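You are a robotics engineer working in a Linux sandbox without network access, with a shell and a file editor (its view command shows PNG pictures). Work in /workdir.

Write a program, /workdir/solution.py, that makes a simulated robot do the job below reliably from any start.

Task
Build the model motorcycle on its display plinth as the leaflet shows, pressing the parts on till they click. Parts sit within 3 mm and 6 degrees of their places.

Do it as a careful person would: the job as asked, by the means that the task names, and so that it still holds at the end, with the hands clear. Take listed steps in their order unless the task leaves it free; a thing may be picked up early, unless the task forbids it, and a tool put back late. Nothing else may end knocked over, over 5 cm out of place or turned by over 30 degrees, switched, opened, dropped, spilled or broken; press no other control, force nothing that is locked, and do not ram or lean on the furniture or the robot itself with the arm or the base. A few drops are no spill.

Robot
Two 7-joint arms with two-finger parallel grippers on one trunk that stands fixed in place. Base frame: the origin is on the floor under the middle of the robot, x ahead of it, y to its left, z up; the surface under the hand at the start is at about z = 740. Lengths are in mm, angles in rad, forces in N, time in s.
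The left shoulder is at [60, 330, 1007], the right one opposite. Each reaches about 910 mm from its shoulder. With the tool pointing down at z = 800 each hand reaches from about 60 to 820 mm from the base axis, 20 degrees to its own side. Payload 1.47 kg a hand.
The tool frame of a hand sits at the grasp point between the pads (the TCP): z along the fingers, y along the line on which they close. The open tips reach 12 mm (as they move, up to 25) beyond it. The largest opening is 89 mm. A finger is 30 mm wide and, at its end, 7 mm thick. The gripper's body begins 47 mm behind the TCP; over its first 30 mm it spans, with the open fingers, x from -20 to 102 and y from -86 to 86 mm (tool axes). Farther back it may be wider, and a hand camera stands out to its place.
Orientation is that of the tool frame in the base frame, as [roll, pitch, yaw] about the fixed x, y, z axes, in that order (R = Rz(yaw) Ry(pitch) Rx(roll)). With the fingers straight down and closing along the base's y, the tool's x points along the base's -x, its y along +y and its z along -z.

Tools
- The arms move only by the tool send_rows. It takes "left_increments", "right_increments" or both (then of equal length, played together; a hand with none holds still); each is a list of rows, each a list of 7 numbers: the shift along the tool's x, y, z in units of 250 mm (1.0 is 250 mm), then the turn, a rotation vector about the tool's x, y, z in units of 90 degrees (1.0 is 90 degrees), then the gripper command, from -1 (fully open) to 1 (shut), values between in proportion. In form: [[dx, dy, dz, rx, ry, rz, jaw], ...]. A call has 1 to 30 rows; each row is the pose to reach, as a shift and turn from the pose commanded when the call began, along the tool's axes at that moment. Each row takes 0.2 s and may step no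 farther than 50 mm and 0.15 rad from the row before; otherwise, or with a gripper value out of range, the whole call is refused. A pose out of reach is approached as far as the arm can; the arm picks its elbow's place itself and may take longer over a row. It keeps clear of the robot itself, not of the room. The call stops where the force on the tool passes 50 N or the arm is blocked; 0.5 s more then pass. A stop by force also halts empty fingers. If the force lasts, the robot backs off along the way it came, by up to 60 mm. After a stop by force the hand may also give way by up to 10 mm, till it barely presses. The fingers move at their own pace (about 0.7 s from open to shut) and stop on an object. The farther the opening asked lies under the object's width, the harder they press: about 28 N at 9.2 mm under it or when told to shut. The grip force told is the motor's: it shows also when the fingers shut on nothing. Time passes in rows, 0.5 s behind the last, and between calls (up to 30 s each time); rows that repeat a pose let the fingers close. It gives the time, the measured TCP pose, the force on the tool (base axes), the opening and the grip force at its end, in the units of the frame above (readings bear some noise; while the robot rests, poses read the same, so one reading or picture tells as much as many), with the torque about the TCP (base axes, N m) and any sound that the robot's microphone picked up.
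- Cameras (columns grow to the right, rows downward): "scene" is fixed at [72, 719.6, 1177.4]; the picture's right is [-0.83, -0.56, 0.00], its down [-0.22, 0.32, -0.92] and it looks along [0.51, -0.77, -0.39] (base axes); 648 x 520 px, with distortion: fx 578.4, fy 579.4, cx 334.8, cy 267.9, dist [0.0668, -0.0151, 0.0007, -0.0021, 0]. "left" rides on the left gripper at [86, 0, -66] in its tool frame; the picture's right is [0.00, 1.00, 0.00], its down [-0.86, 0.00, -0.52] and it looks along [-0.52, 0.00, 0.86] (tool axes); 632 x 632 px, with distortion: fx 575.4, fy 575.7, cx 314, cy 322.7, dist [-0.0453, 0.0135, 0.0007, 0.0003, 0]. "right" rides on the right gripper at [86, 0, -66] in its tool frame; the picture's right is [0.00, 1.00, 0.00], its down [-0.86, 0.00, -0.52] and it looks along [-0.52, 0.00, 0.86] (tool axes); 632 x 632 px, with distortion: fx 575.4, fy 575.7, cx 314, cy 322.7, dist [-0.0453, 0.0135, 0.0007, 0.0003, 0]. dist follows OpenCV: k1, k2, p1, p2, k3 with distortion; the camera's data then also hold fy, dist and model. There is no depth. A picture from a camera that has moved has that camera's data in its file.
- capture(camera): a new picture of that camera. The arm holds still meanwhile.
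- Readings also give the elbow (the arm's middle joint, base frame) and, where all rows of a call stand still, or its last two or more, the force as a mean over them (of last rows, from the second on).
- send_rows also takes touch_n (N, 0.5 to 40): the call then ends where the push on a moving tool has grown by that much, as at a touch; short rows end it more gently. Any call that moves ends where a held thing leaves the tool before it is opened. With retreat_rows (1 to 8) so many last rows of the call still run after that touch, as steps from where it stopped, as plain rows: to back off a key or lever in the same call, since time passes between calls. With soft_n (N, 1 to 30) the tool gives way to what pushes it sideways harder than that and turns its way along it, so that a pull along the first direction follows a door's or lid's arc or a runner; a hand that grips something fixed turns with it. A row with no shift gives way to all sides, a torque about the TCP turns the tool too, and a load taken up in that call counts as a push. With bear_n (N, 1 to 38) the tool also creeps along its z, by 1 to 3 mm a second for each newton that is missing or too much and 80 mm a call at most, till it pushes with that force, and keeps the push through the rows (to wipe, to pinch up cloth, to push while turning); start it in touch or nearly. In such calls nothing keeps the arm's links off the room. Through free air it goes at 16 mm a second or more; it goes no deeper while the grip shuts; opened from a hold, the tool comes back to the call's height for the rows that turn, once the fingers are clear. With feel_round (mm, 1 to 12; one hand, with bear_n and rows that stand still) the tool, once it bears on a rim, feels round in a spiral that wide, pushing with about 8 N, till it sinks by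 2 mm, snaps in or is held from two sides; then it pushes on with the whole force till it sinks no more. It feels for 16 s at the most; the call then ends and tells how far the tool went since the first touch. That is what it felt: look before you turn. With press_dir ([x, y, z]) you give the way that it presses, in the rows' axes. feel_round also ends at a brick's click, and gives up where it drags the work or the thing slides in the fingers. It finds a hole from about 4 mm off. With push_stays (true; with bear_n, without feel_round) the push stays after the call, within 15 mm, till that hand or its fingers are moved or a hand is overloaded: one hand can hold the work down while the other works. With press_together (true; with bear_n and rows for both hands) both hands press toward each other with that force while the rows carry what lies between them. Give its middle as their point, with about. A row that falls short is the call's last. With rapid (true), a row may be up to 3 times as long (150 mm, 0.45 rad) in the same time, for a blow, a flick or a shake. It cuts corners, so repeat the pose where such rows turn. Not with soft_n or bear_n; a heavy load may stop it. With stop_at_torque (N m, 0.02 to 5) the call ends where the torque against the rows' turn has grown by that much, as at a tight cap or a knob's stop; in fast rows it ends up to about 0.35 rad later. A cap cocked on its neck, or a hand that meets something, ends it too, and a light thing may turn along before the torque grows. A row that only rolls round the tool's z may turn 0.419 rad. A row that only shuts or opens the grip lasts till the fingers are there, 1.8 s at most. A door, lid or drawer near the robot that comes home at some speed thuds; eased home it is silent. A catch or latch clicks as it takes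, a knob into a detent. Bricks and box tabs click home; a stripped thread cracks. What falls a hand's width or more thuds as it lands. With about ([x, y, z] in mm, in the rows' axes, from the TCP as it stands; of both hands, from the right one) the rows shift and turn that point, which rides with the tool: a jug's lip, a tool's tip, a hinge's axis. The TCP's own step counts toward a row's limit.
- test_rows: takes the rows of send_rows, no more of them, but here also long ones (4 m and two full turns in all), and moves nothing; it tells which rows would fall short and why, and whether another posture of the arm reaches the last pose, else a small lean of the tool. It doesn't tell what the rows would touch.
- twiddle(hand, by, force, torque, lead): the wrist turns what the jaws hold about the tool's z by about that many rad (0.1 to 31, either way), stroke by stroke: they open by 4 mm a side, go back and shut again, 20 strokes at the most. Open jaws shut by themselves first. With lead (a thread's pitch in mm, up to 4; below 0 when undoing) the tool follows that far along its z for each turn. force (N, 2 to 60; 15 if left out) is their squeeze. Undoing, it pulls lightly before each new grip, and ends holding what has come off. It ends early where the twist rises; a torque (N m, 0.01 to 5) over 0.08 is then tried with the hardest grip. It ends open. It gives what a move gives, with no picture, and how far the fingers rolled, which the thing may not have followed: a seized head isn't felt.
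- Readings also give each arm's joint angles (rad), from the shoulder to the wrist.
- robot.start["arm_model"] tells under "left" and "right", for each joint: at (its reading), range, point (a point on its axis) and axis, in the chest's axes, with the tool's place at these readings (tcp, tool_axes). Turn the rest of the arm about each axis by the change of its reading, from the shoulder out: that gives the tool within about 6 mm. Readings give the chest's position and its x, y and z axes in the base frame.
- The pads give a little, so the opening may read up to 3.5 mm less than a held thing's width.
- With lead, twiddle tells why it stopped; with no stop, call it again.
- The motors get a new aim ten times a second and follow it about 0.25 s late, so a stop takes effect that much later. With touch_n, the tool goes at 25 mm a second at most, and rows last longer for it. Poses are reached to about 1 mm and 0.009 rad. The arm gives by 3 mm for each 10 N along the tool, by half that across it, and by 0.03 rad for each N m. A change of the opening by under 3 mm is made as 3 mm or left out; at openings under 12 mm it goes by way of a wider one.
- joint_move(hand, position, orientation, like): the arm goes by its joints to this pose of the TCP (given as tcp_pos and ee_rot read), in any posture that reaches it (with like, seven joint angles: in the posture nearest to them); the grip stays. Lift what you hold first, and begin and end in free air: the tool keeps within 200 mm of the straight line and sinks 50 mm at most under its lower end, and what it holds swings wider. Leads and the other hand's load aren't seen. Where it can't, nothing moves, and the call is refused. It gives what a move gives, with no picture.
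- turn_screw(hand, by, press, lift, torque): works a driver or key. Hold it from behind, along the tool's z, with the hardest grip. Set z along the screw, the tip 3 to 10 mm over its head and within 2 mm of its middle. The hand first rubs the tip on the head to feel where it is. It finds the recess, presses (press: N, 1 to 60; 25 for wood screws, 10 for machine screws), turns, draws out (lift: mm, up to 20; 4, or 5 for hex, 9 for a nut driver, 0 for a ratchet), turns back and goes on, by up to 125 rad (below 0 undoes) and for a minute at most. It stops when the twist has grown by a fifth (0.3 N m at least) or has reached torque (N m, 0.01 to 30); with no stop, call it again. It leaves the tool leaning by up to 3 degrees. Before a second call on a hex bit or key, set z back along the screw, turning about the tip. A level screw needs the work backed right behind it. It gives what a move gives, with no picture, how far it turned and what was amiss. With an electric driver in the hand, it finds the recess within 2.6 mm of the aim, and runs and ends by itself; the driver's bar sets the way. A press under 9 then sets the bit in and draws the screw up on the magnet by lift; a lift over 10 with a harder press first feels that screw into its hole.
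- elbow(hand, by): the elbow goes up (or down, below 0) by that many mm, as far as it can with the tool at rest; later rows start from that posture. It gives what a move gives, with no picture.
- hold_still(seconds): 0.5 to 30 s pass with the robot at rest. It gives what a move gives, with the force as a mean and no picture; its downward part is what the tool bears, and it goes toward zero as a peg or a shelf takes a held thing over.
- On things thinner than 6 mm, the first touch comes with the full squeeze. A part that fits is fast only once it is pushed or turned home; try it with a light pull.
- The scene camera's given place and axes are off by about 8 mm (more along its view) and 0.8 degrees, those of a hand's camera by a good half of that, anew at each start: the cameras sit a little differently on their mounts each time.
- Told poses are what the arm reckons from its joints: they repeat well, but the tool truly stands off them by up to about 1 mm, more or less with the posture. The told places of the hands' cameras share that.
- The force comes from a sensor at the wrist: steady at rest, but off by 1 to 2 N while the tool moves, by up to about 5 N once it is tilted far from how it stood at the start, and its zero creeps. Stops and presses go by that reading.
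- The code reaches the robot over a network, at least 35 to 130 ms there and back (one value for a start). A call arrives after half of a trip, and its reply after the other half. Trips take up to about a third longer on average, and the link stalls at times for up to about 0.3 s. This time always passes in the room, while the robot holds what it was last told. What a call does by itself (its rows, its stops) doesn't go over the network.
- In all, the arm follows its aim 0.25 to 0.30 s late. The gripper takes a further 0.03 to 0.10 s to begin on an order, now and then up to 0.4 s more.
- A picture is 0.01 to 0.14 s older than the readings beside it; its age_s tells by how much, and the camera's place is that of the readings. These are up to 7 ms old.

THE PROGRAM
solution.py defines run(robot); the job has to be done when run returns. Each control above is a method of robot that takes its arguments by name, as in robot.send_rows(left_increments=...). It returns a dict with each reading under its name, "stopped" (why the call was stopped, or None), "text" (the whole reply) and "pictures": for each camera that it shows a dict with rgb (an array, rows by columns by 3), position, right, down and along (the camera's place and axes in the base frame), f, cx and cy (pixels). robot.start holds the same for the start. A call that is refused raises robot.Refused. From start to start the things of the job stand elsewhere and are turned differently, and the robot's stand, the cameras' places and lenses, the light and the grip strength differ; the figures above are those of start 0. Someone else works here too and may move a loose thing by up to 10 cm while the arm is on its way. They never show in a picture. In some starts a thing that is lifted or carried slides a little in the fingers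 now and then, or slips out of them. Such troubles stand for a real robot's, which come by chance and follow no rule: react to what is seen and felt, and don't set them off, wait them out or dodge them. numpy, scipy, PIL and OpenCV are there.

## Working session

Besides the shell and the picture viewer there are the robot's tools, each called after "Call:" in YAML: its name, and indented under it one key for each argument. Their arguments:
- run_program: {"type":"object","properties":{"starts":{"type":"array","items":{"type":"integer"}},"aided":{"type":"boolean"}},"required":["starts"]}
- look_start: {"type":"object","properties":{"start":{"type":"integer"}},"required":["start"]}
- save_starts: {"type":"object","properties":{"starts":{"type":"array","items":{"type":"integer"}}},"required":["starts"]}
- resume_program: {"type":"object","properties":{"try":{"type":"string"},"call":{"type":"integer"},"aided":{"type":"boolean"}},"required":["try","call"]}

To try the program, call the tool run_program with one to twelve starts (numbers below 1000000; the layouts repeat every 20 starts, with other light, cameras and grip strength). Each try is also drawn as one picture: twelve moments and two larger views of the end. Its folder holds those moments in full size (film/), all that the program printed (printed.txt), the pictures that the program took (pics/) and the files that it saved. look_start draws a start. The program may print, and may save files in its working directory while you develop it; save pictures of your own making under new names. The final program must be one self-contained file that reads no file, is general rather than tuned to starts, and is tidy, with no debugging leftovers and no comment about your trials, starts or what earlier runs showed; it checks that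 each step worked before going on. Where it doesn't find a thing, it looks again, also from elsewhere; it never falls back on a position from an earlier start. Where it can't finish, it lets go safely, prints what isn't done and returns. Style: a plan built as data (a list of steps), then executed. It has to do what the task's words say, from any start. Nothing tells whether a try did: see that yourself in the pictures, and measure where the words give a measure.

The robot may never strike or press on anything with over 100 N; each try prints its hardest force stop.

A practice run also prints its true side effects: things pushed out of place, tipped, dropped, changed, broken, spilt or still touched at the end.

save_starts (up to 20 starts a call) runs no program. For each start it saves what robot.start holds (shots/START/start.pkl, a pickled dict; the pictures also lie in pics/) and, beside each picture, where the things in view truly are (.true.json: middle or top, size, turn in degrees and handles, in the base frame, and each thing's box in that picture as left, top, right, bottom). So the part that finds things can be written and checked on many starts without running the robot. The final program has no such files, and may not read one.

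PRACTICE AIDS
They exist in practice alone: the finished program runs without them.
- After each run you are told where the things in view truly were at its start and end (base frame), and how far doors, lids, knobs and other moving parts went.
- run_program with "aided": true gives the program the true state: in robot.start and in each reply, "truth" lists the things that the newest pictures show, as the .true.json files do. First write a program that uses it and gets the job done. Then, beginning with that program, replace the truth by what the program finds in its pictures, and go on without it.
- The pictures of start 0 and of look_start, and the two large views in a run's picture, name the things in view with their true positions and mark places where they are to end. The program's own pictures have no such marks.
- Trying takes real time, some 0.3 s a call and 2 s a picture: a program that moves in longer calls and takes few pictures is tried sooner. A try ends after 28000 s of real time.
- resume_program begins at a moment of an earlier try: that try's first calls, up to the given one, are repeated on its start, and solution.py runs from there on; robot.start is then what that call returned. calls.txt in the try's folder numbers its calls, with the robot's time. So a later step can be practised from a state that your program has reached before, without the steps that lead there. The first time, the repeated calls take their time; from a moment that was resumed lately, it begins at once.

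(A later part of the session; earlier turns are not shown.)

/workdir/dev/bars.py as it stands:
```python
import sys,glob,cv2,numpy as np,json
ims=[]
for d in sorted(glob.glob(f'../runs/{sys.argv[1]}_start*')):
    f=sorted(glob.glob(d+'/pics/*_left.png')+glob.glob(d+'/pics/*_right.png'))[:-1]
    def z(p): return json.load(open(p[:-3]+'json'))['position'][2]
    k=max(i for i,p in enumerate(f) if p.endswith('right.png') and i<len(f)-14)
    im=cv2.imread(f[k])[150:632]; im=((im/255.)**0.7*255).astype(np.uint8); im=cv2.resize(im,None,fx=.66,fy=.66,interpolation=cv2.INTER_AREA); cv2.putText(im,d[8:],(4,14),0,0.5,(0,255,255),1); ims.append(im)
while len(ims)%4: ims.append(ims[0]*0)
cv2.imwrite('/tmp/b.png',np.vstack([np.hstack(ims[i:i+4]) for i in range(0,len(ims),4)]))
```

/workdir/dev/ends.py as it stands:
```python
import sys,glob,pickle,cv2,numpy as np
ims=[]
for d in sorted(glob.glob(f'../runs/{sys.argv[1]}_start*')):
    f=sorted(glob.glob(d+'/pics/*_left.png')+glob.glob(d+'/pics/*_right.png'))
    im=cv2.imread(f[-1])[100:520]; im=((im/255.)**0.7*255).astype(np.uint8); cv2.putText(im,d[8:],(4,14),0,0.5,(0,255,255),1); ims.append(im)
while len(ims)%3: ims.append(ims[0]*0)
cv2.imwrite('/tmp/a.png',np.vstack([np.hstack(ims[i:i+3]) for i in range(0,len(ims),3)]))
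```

View /tmp/a.png

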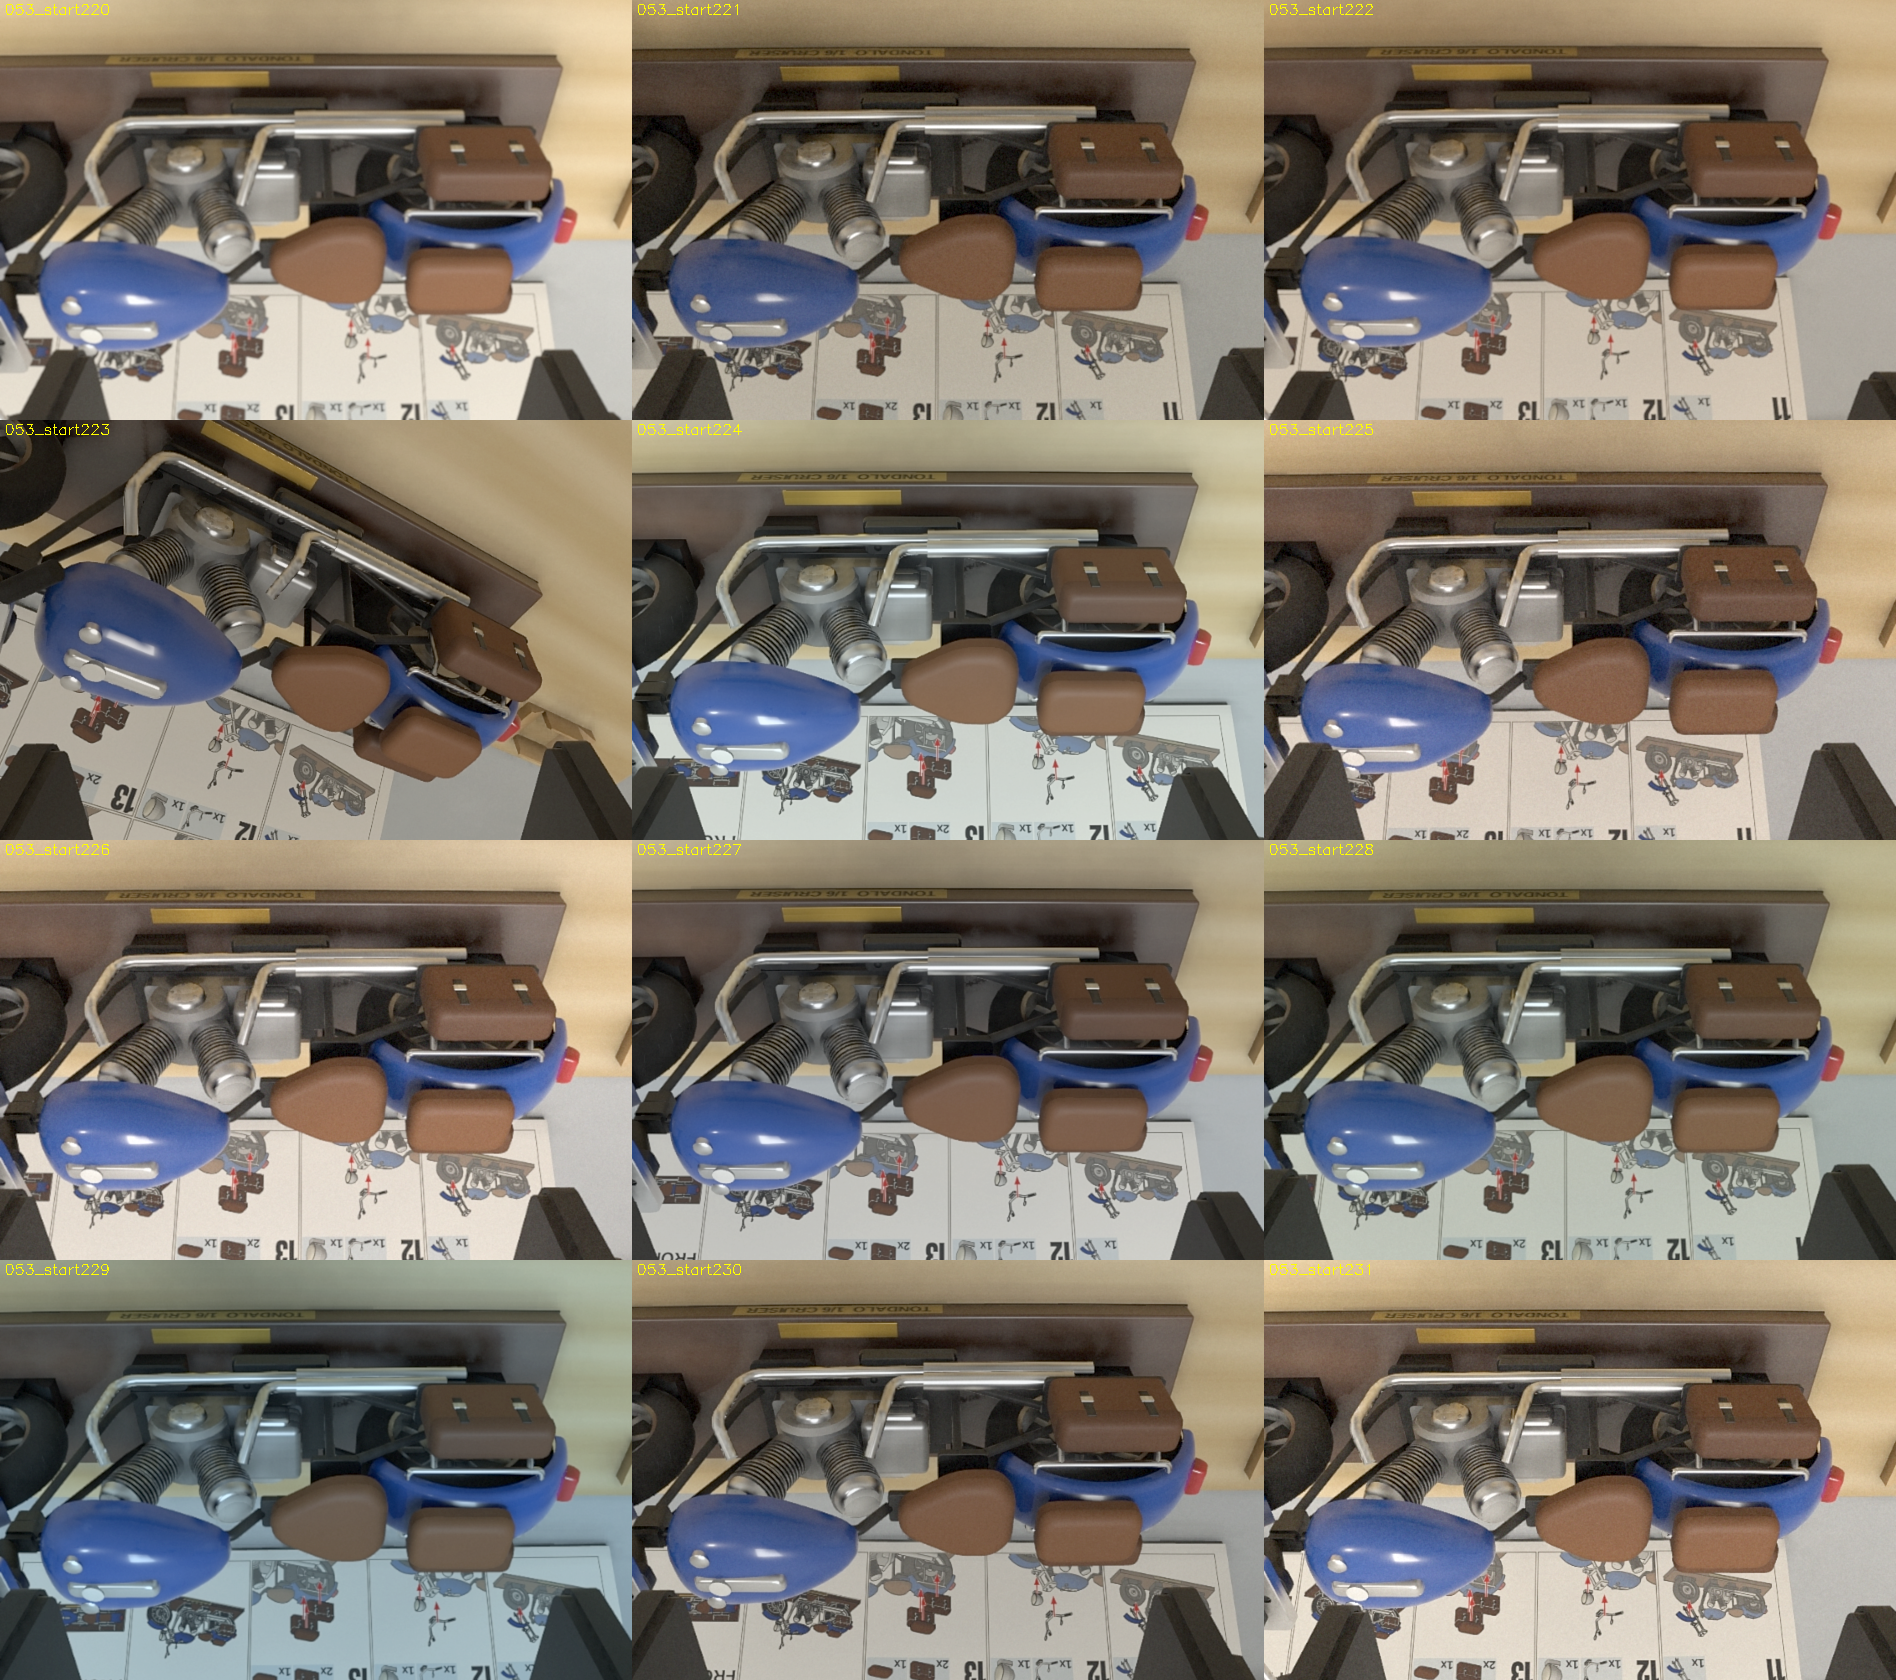

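View /tmp/b.png

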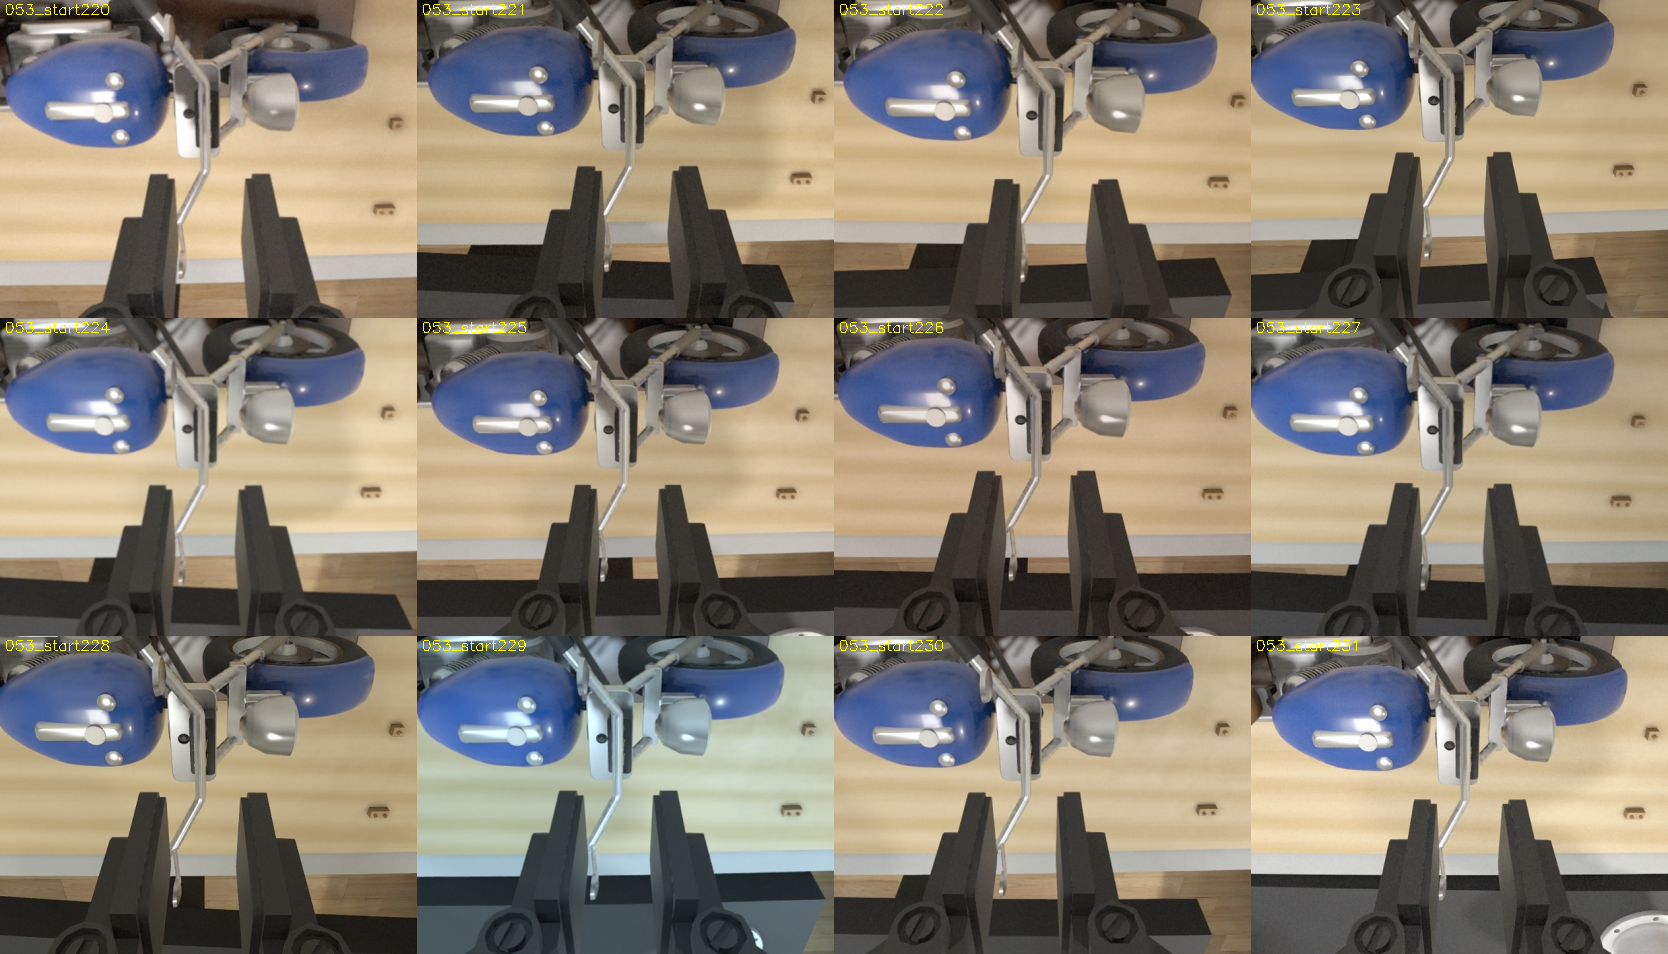

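Call:
run_program:
  starts: [232,233,234,235,236,237,238,239,240,242,247,255]

```text
start 232: the program ran to its end; ended at 753 s after 605 calls; force stops 0; side effects: none; picture: runs/054_start232/film.png
truly, at the start (base frame, mm): wide wheel middle [603.0, 315.0, 799.0], turned -85.0 degrees; narrow wheel middle [657.0, -323.0, 799.0], turned -85.0 degrees; finned cylinder middle [476.0, -203.0, 765.0], turned -85.0 degrees; finned cylinder middle [414.0, -208.0, 765.0], turned -85.0 degrees; pillion pad middle [397.0, 257.0, 752.0], turned -85.0 degrees; leather pannier middle [326.0, 346.0, 764.0], turned -85.0 degrees; leather pannier middle [334.0, 252.0, 764.0], turned -85.0 degrees; main frame middle [438.0, 92.0, 796.0], turned -85.0 degrees; engine block middle [460.0, -114.0, 771.0], turned -85.0 degrees; twin exhaust middle [357.0, 64.0, 778.0], turned -85.0 degrees; frame backbone middle [514.0, -353.0, 785.0], turned -85.0 degrees; rear fender middle [488.0, 309.0, 776.0], turned -85.0 degrees; painted tank middle [373.0, -110.0, 760.0], turned -85.0 degrees; rider saddle middle [388.0, 356.0, 752.0], turned -85.0 degrees; front fork middle [588.0, -364.0, 774.0], turned -71.0 degrees; round headlamp middle [409.0, -294.0, 771.0], turned -85.0 degrees
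truly, at the end (base frame, mm): wide wheel middle [562.0, 125.0, 815.0], turned -86.0 degrees; narrow wheel middle [584.0, -145.0, 815.0], turned -85.0 degrees; finned cylinder middle [572.0, 2.0, 843.0], turned -85.0 degrees; finned cylinder middle [576.0, -42.0, 843.0], turned -88.0 degrees; pillion pad middle [562.0, 117.0, 883.0], turned -85.0 degrees; leather pannier middle [521.0, 126.0, 844.0], turned -85.0 degrees; leather pannier middle [601.0, 133.0, 844.0], turned -85.0 degrees; main frame middle [567.0, 19.0, 832.0], turned -85.0 degrees; engine block middle [573.0, -2.0, 812.0], turned -85.0 degrees; twin exhaust middle [540.0, 30.0, 818.0], turned -85.0 degrees; frame backbone middle [574.0, -21.0, 886.0], turned -85.0 degrees; rear fender middle [562.0, 123.0, 853.0], turned -85.0 degrees; painted tank middle [575.0, -32.0, 898.0], turned -85.0 degrees; rider saddle middle [567.0, 56.0, 871.0], turned -85.0 degrees; front fork middle [583.0, -135.0, 865.0], turned -85.0 degrees; round headlamp middle [582.0, -123.0, 903.0], turned -86.0 degrees
Setback: the right hand touched something too early.
The motorcycle is built.

start 233: the program ran to its end; ended at 670 s after 555 calls; force stops 0; side effects: none; picture: runs/054_start233/film.png
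truly, at the start (base frame, mm): wide wheel middle [642.0, 317.0, 799.0], turned -83.0 degrees; narrow wheel middle [717.0, -319.0, 799.0], turned -83.0 degrees; finned cylinder middle [532.0, -205.0, 765.0], turned -83.0 degrees; finned cylinder middle [471.0, -212.0, 765.0], turned -83.0 degrees; pillion pad middle [438.0, 252.0, 752.0], turned -83.0 degrees; leather pannier middle [364.0, 339.0, 764.0], turned -83.0 degrees; leather pannier middle [375.0, 245.0, 764.0], turned -83.0 degrees; main frame middle [484.0, 88.0, 796.0], turned -83.0 degrees; engine block middle [513.0, -117.0, 771.0], turned -83.0 degrees; twin exhaust middle [404.0, 58.0, 778.0], turned -83.0 degrees; frame backbone middle [575.0, -354.0, 785.0], turned -83.0 degrees; rear fender middle [527.0, 307.0, 776.0], turned -83.0 degrees; painted tank middle [426.0, -116.0, 760.0], turned -83.0 degrees; rider saddle middle [426.0, 350.0, 752.0], turned -83.0 degrees; front fork middle [648.0, -358.0, 807.0], turned -83.0 degrees; round headlamp middle [468.0, -298.0, 771.0], turned -83.0 degrees
truly, at the end (base frame, mm): wide wheel middle [607.0, 126.0, 815.0], turned -84.0 degrees; narrow wheel middle [638.0, -145.0, 815.0], turned -83.0 degrees; finned cylinder middle [621.0, 3.0, 843.0], turned -84.0 degrees; finned cylinder middle [626.0, -42.0, 843.0], turned -87.0 degrees; pillion pad middle [608.0, 117.0, 883.0], turned -84.0 degrees; leather pannier middle [567.0, 125.0, 844.0], turned -83.0 degrees; leather pannier middle [646.0, 134.0, 844.0], turned -83.0 degrees; main frame middle [616.0, 19.0, 832.0], turned -83.0 degrees; engine block middle [622.0, -2.0, 812.0], turned -83.0 degrees; twin exhaust middle [588.0, 29.0, 818.0], turned -83.0 degrees; frame backbone middle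 [624.0, -20.0, 886.0], turned -83.0 degrees; rear fender middle [607.0, 124.0, 853.0], turned -83.0 degrees; painted tank middle [625.0, -32.0, 898.0], turned -83.0 degrees; rider saddle middle [615.0, 56.0, 871.0], turned -83.0 degrees; front fork middle [637.0, -134.0, 865.0], turned -83.0 degrees; round headlamp middle [636.0, -122.0, 903.0], turned -84.0 degrees
The motorcycle is built.

start 234: the program ran to its end; ended at 917 s after 724 calls; force stops 0; side effects: none; picture: runs/054_start234/film.png
truly, at the start (base frame, mm): wide wheel middle [617.0, 405.0, 799.0], turned -86.0 degrees; narrow wheel middle [667.0, -233.0, 799.0], turned -86.0 degrees; finned cylinder middle [487.0, -111.0, 765.0], turned -86.0 degrees; finned cylinder middle [425.0, -116.0, 765.0], turned -86.0 degrees; pillion pad middle [411.0, 349.0, 752.0], turned -86.0 degrees; leather pannier middle [341.0, 439.0, 764.0], turned -86.0 degrees; leather pannier middle [348.0, 345.0, 764.0], turned -86.0 degrees; main frame middle [451.0, 184.0, 796.0], turned -86.0 degrees; engine block middle [471.0, -22.0, 771.0], turned -86.0 degrees; twin exhaust middle [369.0, 157.0, 778.0], turned -86.0 degrees; frame backbone middle [550.0, -271.0, 754.0], turned 124.0 degrees; rear fender middle [503.0, 401.0, 776.0], turned -86.0 degrees; painted tank middle [384.0, -18.0, 760.0], turned -86.0 degrees; rider saddle middle [404.0, 448.0, 752.0], turned -86.0 degrees; front fork middle [596.0, -268.0, 807.0], turned -86.0 degrees; round headlamp middle [418.0, -201.0, 771.0], turned -86.0 degrees
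truly, at the end (base frame, mm): wide wheel middle [575.0, 216.0, 815.0], turned -86.0 degrees; narrow wheel middle [595.0, -56.0, 815.0], turned 94.0 degrees; finned cylinder middle [584.0, 92.0, 843.0], turned -87.0 degrees; finned cylinder middle [588.0, 48.0, 843.0], turned -89.0 degrees; pillion pad middle [576.0, 207.0, 883.0], turned -86.0 degrees; leather pannier middle [536.0, 217.0, 844.0], turned -86.0 degrees; leather pannier middle [615.0, 223.0, 844.0], turned -85.0 degrees; main frame middle [580.0, 110.0, 832.0], turned -86.0 degrees; engine block middle [586.0, 88.0, 812.0], turned -86.0 degrees; twin exhaust middle [553.0, 120.0, 818.0], turned -86.0 degrees; frame backbone middle [586.0, 69.0, 886.0], turned -86.0 degrees; rear fender middle [576.0, 214.0, 853.0], turned -86.0 degrees; painted tank middle [587.0, 58.0, 898.0], turned -86.0 degrees; rider saddle middle [580.0, 146.0, 871.0], turned -85.0 degrees; front fork middle [595.0, -45.0, 865.0], turned -86.0 degrees; pullback handlebar middle [590.0, 9.0, 941.0], turned -86.0 degrees
Setback: the exhaust missed its pegs.
Setback: the tank slipped out of the fingers.
Setback: the narrow wheel has slid too far in the fingers.
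The motorcycle is built.

start 235: the program ran to its end; ended at 634 s after 523 calls; force stops 0; side effects: none; picture: runs/054_start235/film.png
truly, at the start (base frame, mm): wide wheel middle [648.0, 306.0, 799.0], turned -86.0 degrees; narrow wheel middle [689.0, -333.0, 799.0], turned -86.0 degrees; finned cylinder middle [511.0, -209.0, 765.0], turned -86.0 degrees; finned cylinder middle [449.0, -213.0, 765.0], turned -86.0 degrees; pillion pad middle [441.0, 252.0, 752.0], turned -86.0 degrees; leather pannier middle [372.0, 343.0, 764.0], turned -86.0 degrees; leather pannier middle [378.0, 248.0, 764.0], turned -86.0 degrees; main frame middle [479.0, 86.0, 796.0], turned -86.0 degrees; engine block middle [496.0, -120.0, 771.0], turned -86.0 degrees; twin exhaust middle [397.0, 60.0, 778.0], turned -86.0 degrees; frame backbone middle [546.0, -360.0, 785.0], turned -86.0 degrees; rear fender middle [533.0, 302.0, 776.0], turned -86.0 degrees; painted tank middle [409.0, -115.0, 760.0], turned -86.0 degrees; rider saddle middle [434.0, 351.0, 752.0], turned -86.0 degrees; front fork middle [618.0, -368.0, 807.0], turned -86.0 degrees; round headlamp middle [441.0, -299.0, 771.0], turned -86.0 degrees
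truly, at the end (base frame, mm): wide wheel middle [602.0, 117.0, 815.0], turned -86.0 degrees; narrow wheel middle [619.0, -153.0, 815.0], turned -86.0 degrees; finned cylinder middle [610.0, -6.0, 843.0], turned -54.0 degrees; finned cylinder middle [613.0, -51.0, 843.0], turned -84.0 degrees; pillion pad middle [601.0, 108.0, 883.0], turned -86.0 degrees; leather pannier middle [561.0, 118.0, 844.0], turned -86.0 degrees; leather pannier middle [641.0, 123.0, 844.0], turned -86.0 degrees; main frame middle [605.0, 11.0, 832.0], turned -86.0 degrees; engine block middle [611.0, -11.0, 812.0], turned -86.0 degrees; twin exhaust middle [578.0, 22.0, 818.0], turned -86.0 degrees; frame backbone middle [611.0, -29.0, 886.0], turned -86.0 degrees; rear fender middle [601.0, 115.0, 853.0], turned -86.0 degrees; painted tank middle [612.0, -41.0, 898.0], turned -86.0 degrees; rider saddle middle [606.0, 47.0, 871.0], turned -86.0 degrees; front fork middle [619.0, -143.0, 865.0], turned -86.0 degrees; round headlamp middle [618.0, -131.0, 903.0], turned -86.0 degrees
Setback: the tank missed its pegs.
The motorcycle is built.

start 236: the program ran to its end; ended at 665 s after 542 calls; force stops 0; side effects: none; picture: runs/054_start236/film.png
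truly, at the start (base frame, mm): wide wheel middle [585.0, 304.0, 799.0], turned -93.0 degrees; narrow wheel middle [549.0, -335.0, 799.0], turned -93.0 degrees; finned cylinder middle [387.0, -191.0, 765.0], turned -93.0 degrees; finned cylinder middle [325.0, -187.0, 765.0], turned -93.0 degrees; pillion pad middle [373.0, 276.0, 752.0], turned -93.0 degrees; leather pannier middle [316.0, 374.0, 764.0], turned -93.0 degrees; leather pannier middle [310.0, 279.0, 764.0], turned -93.0 degrees; main frame middle [391.0, 106.0, 796.0], turned -93.0 degrees; engine block middle [383.0, -101.0, 771.0], turned -93.0 degrees; twin exhaust middle [306.0, 91.0, 778.0], turned -93.0 degrees; frame backbone middle [403.0, -345.0, 785.0], turned -93.0 degrees; rear fender middle [471.0, 314.0, 776.0], turned -93.0 degrees; painted tank middle [298.0, -85.0, 760.0], turned -93.0 degrees; rider saddle middle [379.0, 374.0, 752.0], turned -93.0 degrees; front fork middle [475.0, -361.0, 807.0], turned -93.0 degrees; round headlamp middle [307.0, -271.0, 771.0], turned -93.0 degrees
truly, at the end (base frame, mm): wide wheel middle [519.0, 122.0, 815.0], turned -93.0 degrees; narrow wheel middle [502.0, -149.0, 815.0], turned -94.0 degrees; finned cylinder middle [511.0, -1.0, 843.0], turned -94.0 degrees; finned cylinder middle [508.0, -46.0, 843.0], turned -97.0 degrees; pillion pad middle [519.0, 113.0, 883.0], turned -94.0 degrees; leather pannier middle [479.0, 129.0, 844.0], turned -93.0 degrees; leather pannier middle [559.0, 124.0, 844.0], turned -93.0 degrees; main frame middle [509.0, 16.0, 832.0], turned -94.0 degrees; engine block middle [512.0, -6.0, 812.0], turned -94.0 degrees; twin exhaust middle [484.0, 31.0, 818.0], turned -94.0 degrees; frame backbone middle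 [510.0, -24.0, 886.0], turned -93.0 degrees; rear fender middle [519.0, 120.0, 853.0], turned -93.0 degrees; painted tank middle [509.0, -36.0, 898.0], turned -93.0 degrees; rider saddle middle [514.0, 52.0, 871.0], turned -94.0 degrees; front fork middle [503.0, -138.0, 865.0], turned -94.0 degrees; round headlamp middle [503.0, -126.0, 903.0], turned -94.0 degrees
Setback: the exhaust missed its pegs.
Setback: the plinth is no longer where it was.
The motorcycle is built.

start 237: the program ran to its end; ended at 674 s after 536 calls; force stops 0; side effects: none; picture: runs/054_start237/film.png
truly, at the start (base frame, mm): wide wheel middle [610.0, 294.0, 799.0], turned -88.0 degrees; narrow wheel middle [630.0, -346.0, 799.0], turned -88.0 degrees; finned cylinder middle [456.0, -216.0, 765.0], turned -88.0 degrees; finned cylinder middle [394.0, -218.0, 765.0], turned -88.0 degrees; pillion pad middle [401.0, 247.0, 752.0], turned -88.0 degrees; leather pannier middle [335.0, 340.0, 764.0], turned -88.0 degrees; leather pannier middle [338.0, 245.0, 764.0], turned -88.0 degrees; main frame middle [434.0, 80.0, 796.0], turned -88.0 degrees; engine block middle [444.0, -127.0, 771.0], turned -88.0 degrees; twin exhaust middle [351.0, 57.0, 778.0], turned -88.0 degrees; frame backbone middle [486.0, -368.0, 785.0], turned -88.0 degrees; rear fender middle [495.0, 294.0, 776.0], turned -88.0 degrees; painted tank middle [358.0, -118.0, 760.0], turned -88.0 degrees; rider saddle middle [398.0, 346.0, 752.0], turned -88.0 degrees; front fork middle [558.0, -378.0, 807.0], turned -88.0 degrees; round headlamp middle [384.0, -303.0, 771.0], turned -88.0 degrees
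truly, at the end (base frame, mm): wide wheel middle [559.0, 107.0, 815.0], turned -88.0 degrees; narrow wheel middle [567.0, -165.0, 815.0], turned -88.0 degrees; finned cylinder middle [563.0, -17.0, 843.0], turned -89.0 degrees; finned cylinder middle [564.0, -61.0, 843.0], turned -88.0 degrees; pillion pad middle [559.0, 98.0, 883.0], turned -88.0 degrees; leather pannier middle [519.0, 110.0, 844.0], turned -88.0 degrees; leather pannier middle [599.0, 112.0, 844.0], turned -88.0 degrees; main frame middle [559.0, 1.0, 832.0], turned -88.0 degrees; engine block middle [564.0, -21.0, 812.0], turned -88.0 degrees; twin exhaust middle [532.0, 13.0, 818.0], turned -88.0 degrees; frame backbone middle [563.0, -40.0, 886.0], turned -88.0 degrees; rear fender middle [559.0, 105.0, 853.0], turned -88.0 degrees; painted tank middle [564.0, -51.0, 898.0], turned -88.0 degrees; rider saddle middle [561.0, 37.0, 871.0], turned -89.0 degrees; front fork middle [567.0, -154.0, 865.0], turned -88.0 degrees; round headlamp middle [566.0, -142.0, 903.0], turned -89.0 degrees
The motorcycle is built.

start 238: the program ran to its end; ended at 844 s after 671 calls; force stops 0; side effects: none; picture: runs/054_start238/film.png
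truly, at the start (base frame, mm): wide wheel middle [644.0, 295.0, 799.0], turned -85.0 degrees; narrow wheel middle [697.0, -343.0, 799.0], turned -85.0 degrees; finned cylinder middle [517.0, -223.0, 765.0], turned -85.0 degrees; finned cylinder middle [455.0, -228.0, 765.0], turned -85.0 degrees; pillion pad middle [438.0, 237.0, 752.0], turned -85.0 degrees; leather pannier middle [367.0, 327.0, 764.0], turned -85.0 degrees; leather pannier middle [375.0, 232.0, 764.0], turned -85.0 degrees; main frame middle [479.0, 72.0, 796.0], turned -85.0 degrees; engine block middle [500.0, -134.0, 771.0], turned -85.0 degrees; twin exhaust middle [397.0, 45.0, 778.0], turned -85.0 degrees; frame backbone middle [554.0, -373.0, 785.0], turned -85.0 degrees; rear fender middle [529.0, 289.0, 776.0], turned -85.0 degrees; painted tank middle [414.0, -130.0, 760.0], turned -85.0 degrees; rider saddle middle [429.0, 336.0, 752.0], turned -85.0 degrees; front fork middle [627.0, -379.0, 807.0], turned -85.0 degrees; round headlamp middle [449.0, -314.0, 771.0], turned -85.0 degrees
truly, at the end (base frame, mm): wide wheel middle [601.0, 106.0, 815.0], turned -85.0 degrees; narrow wheel middle [624.0, -166.0, 815.0], turned -85.0 degrees; finned cylinder middle [612.0, -18.0, 843.0], turned 14.0 degrees; finned cylinder middle [616.0, -62.0, 843.0], turned -82.0 degrees; pillion pad middle [602.0, 97.0, 883.0], turned -86.0 degrees; leather pannier middle [561.0, 107.0, 844.0], turned -85.0 degrees; leather pannier middle [641.0, 113.0, 844.0], turned -85.0 degrees; main frame middle [607.0, -1.0, 832.0], turned -85.0 degrees; engine block middle [613.0, -22.0, 812.0], turned -85.0 degrees; twin exhaust middle [580.0, 10.0, 818.0], turned -85.0 degrees; frame backbone middle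 [614.0, -41.0, 886.0], turned -85.0 degrees; rear fender middle [602.0, 104.0, 853.0], turned -86.0 degrees; painted tank middle [615.0, -52.0, 898.0], turned -85.0 degrees; rider saddle middle [607.0, 36.0, 871.0], turned -84.0 degrees; front fork middle [624.0, -155.0, 865.0], turned -85.0 degrees; round headlamp middle [623.0, -142.0, 903.0], turned -85.0 degrees
Setback: the rear cylinder slipped out of the fingers.
Setback: the fingers missed the rear cylinder.
Setback: the rear cylinder missed its pegs.
The motorcycle is built.

start 239: the program ran to its end; ended at 676 s after 551 calls; force stops 0; side effects: none; picture: runs/054_start239/film.png
truly, at the start (base frame, mm): wide wheel middle [660.0, 171.0, 799.0], turned -95.0 degrees; narrow wheel middle [606.0, -467.0, 799.0], turned -95.0 degrees; finned cylinder middle [448.0, -318.0, 765.0], turned -95.0 degrees; finned cylinder middle [386.0, -313.0, 765.0], turned -95.0 degrees; pillion pad middle [447.0, 149.0, 752.0], turned -95.0 degrees; leather pannier middle [393.0, 249.0, 764.0], turned -95.0 degrees; leather pannier middle [385.0, 154.0, 764.0], turned -95.0 degrees; main frame middle [460.0, -21.0, 796.0], turned -95.0 degrees; engine block middle [447.0, -228.0, 771.0], turned -95.0 degrees; twin exhaust middle [375.0, -34.0, 778.0], turned -95.0 degrees; frame backbone middle [460.0, -473.0, 785.0], turned -95.0 degrees; rear fender middle [546.0, 185.0, 776.0], turned -95.0 degrees; painted tank middle [362.0, -210.0, 760.0], turned -95.0 degrees; rider saddle middle [456.0, 263.0, 752.0], turned 178.0 degrees; front fork middle [531.0, -491.0, 807.0], turned -95.0 degrees; round headlamp middle [366.0, -396.0, 771.0], turned -95.0 degrees
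truly, at the end (base frame, mm): wide wheel middle [586.0, -9.0, 815.0], turned -95.0 degrees; narrow wheel middle [563.0, -279.0, 815.0], turned -95.0 degrees; finned cylinder middle [576.0, -132.0, 843.0], turned -94.0 degrees; finned cylinder middle [572.0, -176.0, 843.0], turned -92.0 degrees; pillion pad middle [586.0, -18.0, 883.0], turned -95.0 degrees; leather pannier middle [547.0, -2.0, 844.0], turned -95.0 degrees; leather pannier middle [627.0, -8.0, 844.0], turned -95.0 degrees; main frame middle [574.0, -114.0, 832.0], turned -95.0 degrees; engine block middle [577.0, -136.0, 812.0], turned -95.0 degrees; twin exhaust middle [549.0, -99.0, 818.0], turned -95.0 degrees; frame backbone middle [574.0, -155.0, 886.0], turned -95.0 degrees; rear fender middle [586.0, -10.0, 853.0], turned -95.0 degrees; painted tank middle [573.0, -166.0, 898.0], turned -95.0 degrees; rider saddle middle [580.0, -78.0, 871.0], turned -94.0 degrees; front fork middle [564.0, -269.0, 865.0], turned -95.0 degrees; round headlamp middle [565.0, -256.0, 903.0], turned -96.0 degrees
The motorcycle is built.

start 240: the program ran to its end; ended at 896 s after 738 calls; force stops 0; side effects: none; picture: runs/054_start240/film.png
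truly, at the start (base frame, mm): wide wheel middle [680.0, 328.0, 799.0], turned -84.0 degrees; narrow wheel middle [751.0, -308.0, 799.0], turned -84.0 degrees; finned cylinder middle [502.0, -491.0, 753.0], turned -172.0 degrees; finned cylinder middle [505.0, -199.0, 765.0], turned -84.0 degrees; pillion pad middle [476.0, 265.0, 752.0], turned -84.0 degrees; leather pannier middle [402.0, 353.0, 764.0], turned -84.0 degrees; leather pannier middle [413.0, 258.0, 764.0], turned -84.0 degrees; main frame middle [521.0, 101.0, 796.0], turned -84.0 degrees; engine block middle [548.0, -104.0, 771.0], turned -84.0 degrees; twin exhaust middle [440.0, 72.0, 778.0], turned -84.0 degrees; frame backbone middle [609.0, -341.0, 785.0], turned -84.0 degrees; rear fender middle [565.0, 320.0, 776.0], turned -84.0 degrees; painted tank middle [461.0, -102.0, 760.0], turned -84.0 degrees; rider saddle middle [465.0, 364.0, 752.0], turned -84.0 degrees; front fork middle [682.0, -346.0, 807.0], turned -84.0 degrees; round headlamp middle [502.0, -285.0, 771.0], turned -84.0 degrees
truly, at the end (base frame, mm): wide wheel middle [643.0, 138.0, 815.0], turned -84.0 degrees; narrow wheel middle [672.0, -132.0, 815.0], turned -84.0 degrees; finned cylinder middle [656.0, 15.0, 843.0], turned -161.0 degrees; finned cylinder middle [661.0, -29.0, 843.0], turned -86.0 degrees; pillion pad middle [643.0, 130.0, 883.0], turned -84.0 degrees; leather pannier middle [602.0, 138.0, 844.0], turned -84.0 degrees; leather pannier middle [682.0, 146.0, 844.0], turned -83.0 degrees; main frame middle [651.0, 32.0, 832.0], turned -84.0 degrees; engine block middle [658.0, 11.0, 812.0], turned -84.0 degrees; twin exhaust middle [624.0, 42.0, 818.0], turned -83.0 degrees; frame backbone middle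 [659.0, -8.0, 886.0], turned -84.0 degrees; rear fender middle [643.0, 136.0, 853.0], turned -84.0 degrees; painted tank middle [660.0, -19.0, 898.0], turned -84.0 degrees; rider saddle middle [650.0, 69.0, 871.0], turned -82.0 degrees; front fork middle [671.0, -121.0, 865.0], turned -84.0 degrees; round headlamp middle [670.0, -109.0, 903.0], turned -83.0 degrees
Setback: the rear cylinder slipped out of the fingers.
Setback: the rear cylinder has slid too far in the fingers.
The motorcycle is built.

start 242: the program ran to its end; ended at 752 s after 607 calls; force stops 0; side effects: none; picture: runs/054_start242/film.png
truly, at the start (base frame, mm): wide wheel middle [662.0, 174.0, 799.0], turned -93.0 degrees; narrow wheel middle [623.0, -465.0, 799.0], turned -93.0 degrees; finned cylinder middle [462.0, -319.0, 765.0], turned -93.0 degrees; finned cylinder middle [400.0, -316.0, 765.0], turned -93.0 degrees; pillion pad middle [450.0, 147.0, 752.0], turned -93.0 degrees; leather pannier middle [393.0, 246.0, 764.0], turned -93.0 degrees; leather pannier middle [387.0, 151.0, 764.0], turned -93.0 degrees; main frame middle [467.0, -22.0, 796.0], turned -93.0 degrees; engine block middle [458.0, -229.0, 771.0], turned -93.0 degrees; twin exhaust middle [382.0, -38.0, 778.0], turned -93.0 degrees; frame backbone middle [477.0, -474.0, 785.0], turned -93.0 degrees; rear fender middle [547.0, 185.0, 776.0], turned -93.0 degrees; painted tank middle [373.0, -213.0, 760.0], turned -93.0 degrees; rider saddle middle [456.0, 246.0, 752.0], turned -93.0 degrees; front fork middle [529.0, -484.0, 767.0], turned 26.0 degrees; round headlamp middle [382.0, -400.0, 771.0], turned -93.0 degrees
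truly, at the end (base frame, mm): wide wheel middle [592.0, -7.0, 815.0], turned -94.0 degrees; narrow wheel middle [575.0, -278.0, 815.0], turned -93.0 degrees; finned cylinder middle [584.0, -130.0, 843.0], turned -93.0 degrees; finned cylinder middle [581.0, -174.0, 843.0], turned -90.0 degrees; pillion pad middle [590.0, -16.0, 883.0], turned -93.0 degrees; leather pannier middle [551.0, 0.0, 844.0], turned -93.0 degrees; leather pannier middle [632.0, -4.0, 844.0], turned -93.0 degrees; main frame middle [582.0, -112.0, 832.0], turned -93.0 degrees; engine block middle [585.0, -134.0, 812.0], turned -94.0 degrees; twin exhaust middle [556.0, -98.0, 818.0], turned -93.0 degrees; frame backbone middle [583.0, -153.0, 886.0], turned -93.0 degrees; rear fender middle [591.0, -8.0, 853.0], turned -93.0 degrees; painted tank middle [582.0, -164.0, 898.0], turned -93.0 degrees; rider saddle middle [587.0, -76.0, 871.0], turned -94.0 degrees; front fork middle [576.0, -267.0, 865.0], turned -93.0 degrees; round headlamp middle [577.0, -255.0, 903.0], turned -94.0 degrees
Setback: the engine is not where it seemed to be.
Setback: the right pannier missed its pegs.
The motorcycle is built.

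start 247: the program ran to its end; ended at 671 s after 563 calls; force stops 0; side effects: none; picture: runs/054_start247/film.png
truly, at the start (base frame, mm): wide wheel middle [596.0, 321.0, 799.0], turned -86.0 degrees; narrow wheel middle [642.0, -318.0, 799.0], turned -86.0 degrees; finned cylinder middle [463.0, -195.0, 765.0], turned -86.0 degrees; finned cylinder middle [401.0, -200.0, 765.0], turned -86.0 degrees; pillion pad middle [389.0, 266.0, 752.0], turned -86.0 degrees; leather pannier middle [320.0, 356.0, 764.0], turned -86.0 degrees; leather pannier middle [327.0, 261.0, 764.0], turned -86.0 degrees; main frame middle [428.0, 100.0, 796.0], turned -86.0 degrees; engine block middle [447.0, -106.0, 771.0], turned -86.0 degrees; twin exhaust middle [347.0, 74.0, 778.0], turned -86.0 degrees; frame backbone middle [499.0, -346.0, 785.0], turned -86.0 degrees; rear fender middle [481.0, 317.0, 776.0], turned -86.0 degrees; painted tank middle [361.0, -101.0, 760.0], turned -86.0 degrees; rider saddle middle [382.0, 364.0, 752.0], turned -86.0 degrees; front fork middle [596.0, -381.0, 774.0], turned -69.0 degrees; round headlamp middle [394.0, -285.0, 771.0], turned -86.0 degrees
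truly, at the end (base frame, mm): wide wheel middle [552.0, 132.0, 815.0], turned -86.0 degrees; narrow wheel middle [571.0, -139.0, 815.0], turned -86.0 degrees; finned cylinder middle [561.0, 9.0, 843.0], turned -86.0 degrees; finned cylinder middle [564.0, -36.0, 843.0], turned -89.0 degrees; pillion pad middle [552.0, 123.0, 883.0], turned -86.0 degrees; leather pannier middle [512.0, 134.0, 844.0], turned -86.0 degrees; leather pannier middle [592.0, 139.0, 844.0], turned -86.0 degrees; main frame middle [557.0, 26.0, 832.0], turned -86.0 degrees; engine block middle [562.0, 4.0, 812.0], turned -86.0 degrees; twin exhaust middle [529.0, 37.0, 818.0], turned -86.0 degrees; frame backbone middle [562.0, -14.0, 886.0], turned -86.0 degrees; rear fender middle [552.0, 130.0, 853.0], turned -86.0 degrees; painted tank middle [563.0, -26.0, 898.0], turned -86.0 degrees; rider saddle middle [557.0, 62.0, 871.0], turned -86.0 degrees; front fork middle [571.0, -128.0, 865.0], turned -86.0 degrees; round headlamp middle [570.0, -116.0, 903.0], turned -86.0 degrees
The motorcycle is built.

start 255: the program ran to its end; ended at 726 s after 573 calls; force stops 0; side effects: none; picture: runs/054_start255/film.png
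truly, at the start (base frame, mm): wide wheel middle [648.0, 306.0, 799.0], turned -86.0 degrees; narrow wheel middle [689.0, -333.0, 799.0], turned -86.0 degrees; finned cylinder middle [511.0, -209.0, 765.0], turned -86.0 degrees; finned cylinder middle [449.0, -213.0, 765.0], turned -86.0 degrees; pillion pad middle [441.0, 252.0, 752.0], turned -86.0 degrees; leather pannier middle [371.0, 343.0, 764.0], turned -86.0 degrees; leather pannier middle [378.0, 248.0, 764.0], turned -86.0 degrees; main frame middle [479.0, 86.0, 796.0], turned -86.0 degrees; engine block middle [496.0, -120.0, 771.0], turned -86.0 degrees; twin exhaust middle [397.0, 60.0, 778.0], turned -86.0 degrees; frame backbone middle [546.0, -360.0, 785.0], turned -86.0 degrees; rear fender middle [532.0, 302.0, 776.0], turned -86.0 degrees; painted tank middle [409.0, -115.0, 760.0], turned -86.0 degrees; rider saddle middle [434.0, 351.0, 752.0], turned -86.0 degrees; front fork middle [618.0, -368.0, 807.0], turned -86.0 degrees; round headlamp middle [442.0, -299.0, 771.0], turned -86.0 degrees
truly, at the end (base frame, mm): wide wheel middle [601.0, 118.0, 815.0], turned -86.0 degrees; narrow wheel middle [618.0, -154.0, 815.0], turned -86.0 degrees; finned cylinder middle [609.0, -6.0, 843.0], turned -58.0 degrees; finned cylinder middle [612.0, -51.0, 843.0], turned -83.0 degrees; pillion pad middle [601.0, 109.0, 883.0], turned -86.0 degrees; leather pannier middle [561.0, 119.0, 844.0], turned -86.0 degrees; leather pannier middle [640.0, 124.0, 844.0], turned -86.0 degrees; main frame middle [605.0, 11.0, 832.0], turned -86.0 degrees; engine block middle [610.0, -10.0, 812.0], turned -86.0 degrees; twin exhaust middle [577.0, 22.0, 818.0], turned -86.0 degrees; frame backbone middle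 [611.0, -29.0, 886.0], turned -86.0 degrees; rear fender middle [601.0, 116.0, 853.0], turned -86.0 degrees; painted tank middle [611.0, -40.0, 898.0], turned -86.0 degrees; rider saddle middle [605.0, 48.0, 871.0], turned -86.0 degrees; front fork middle [619.0, -143.0, 865.0], turned -86.0 degrees; round headlamp middle [618.0, -131.0, 903.0], turned -86.0 degrees
Setback: the handlebar slipped out of the fingers.
The motorcycle is built.
```

```bash
cd /workdir/dev; python ends.py 054; python bars.py 054; ls ../runs/054_start255 ../runs/054_start255/film
```

```text
../runs/054_start255:
calls.txt
film
film.png
pics
printed.txt
solution.py

../runs/054_start255/film:
00_0s.png
01_40s.png
02_65s.png
03_99s.png
04_141s.png
05_178s.png
06_244s.png
07_302s.png
08_414s.png
09_582s.png
10_646s.png
11_726s.png
```

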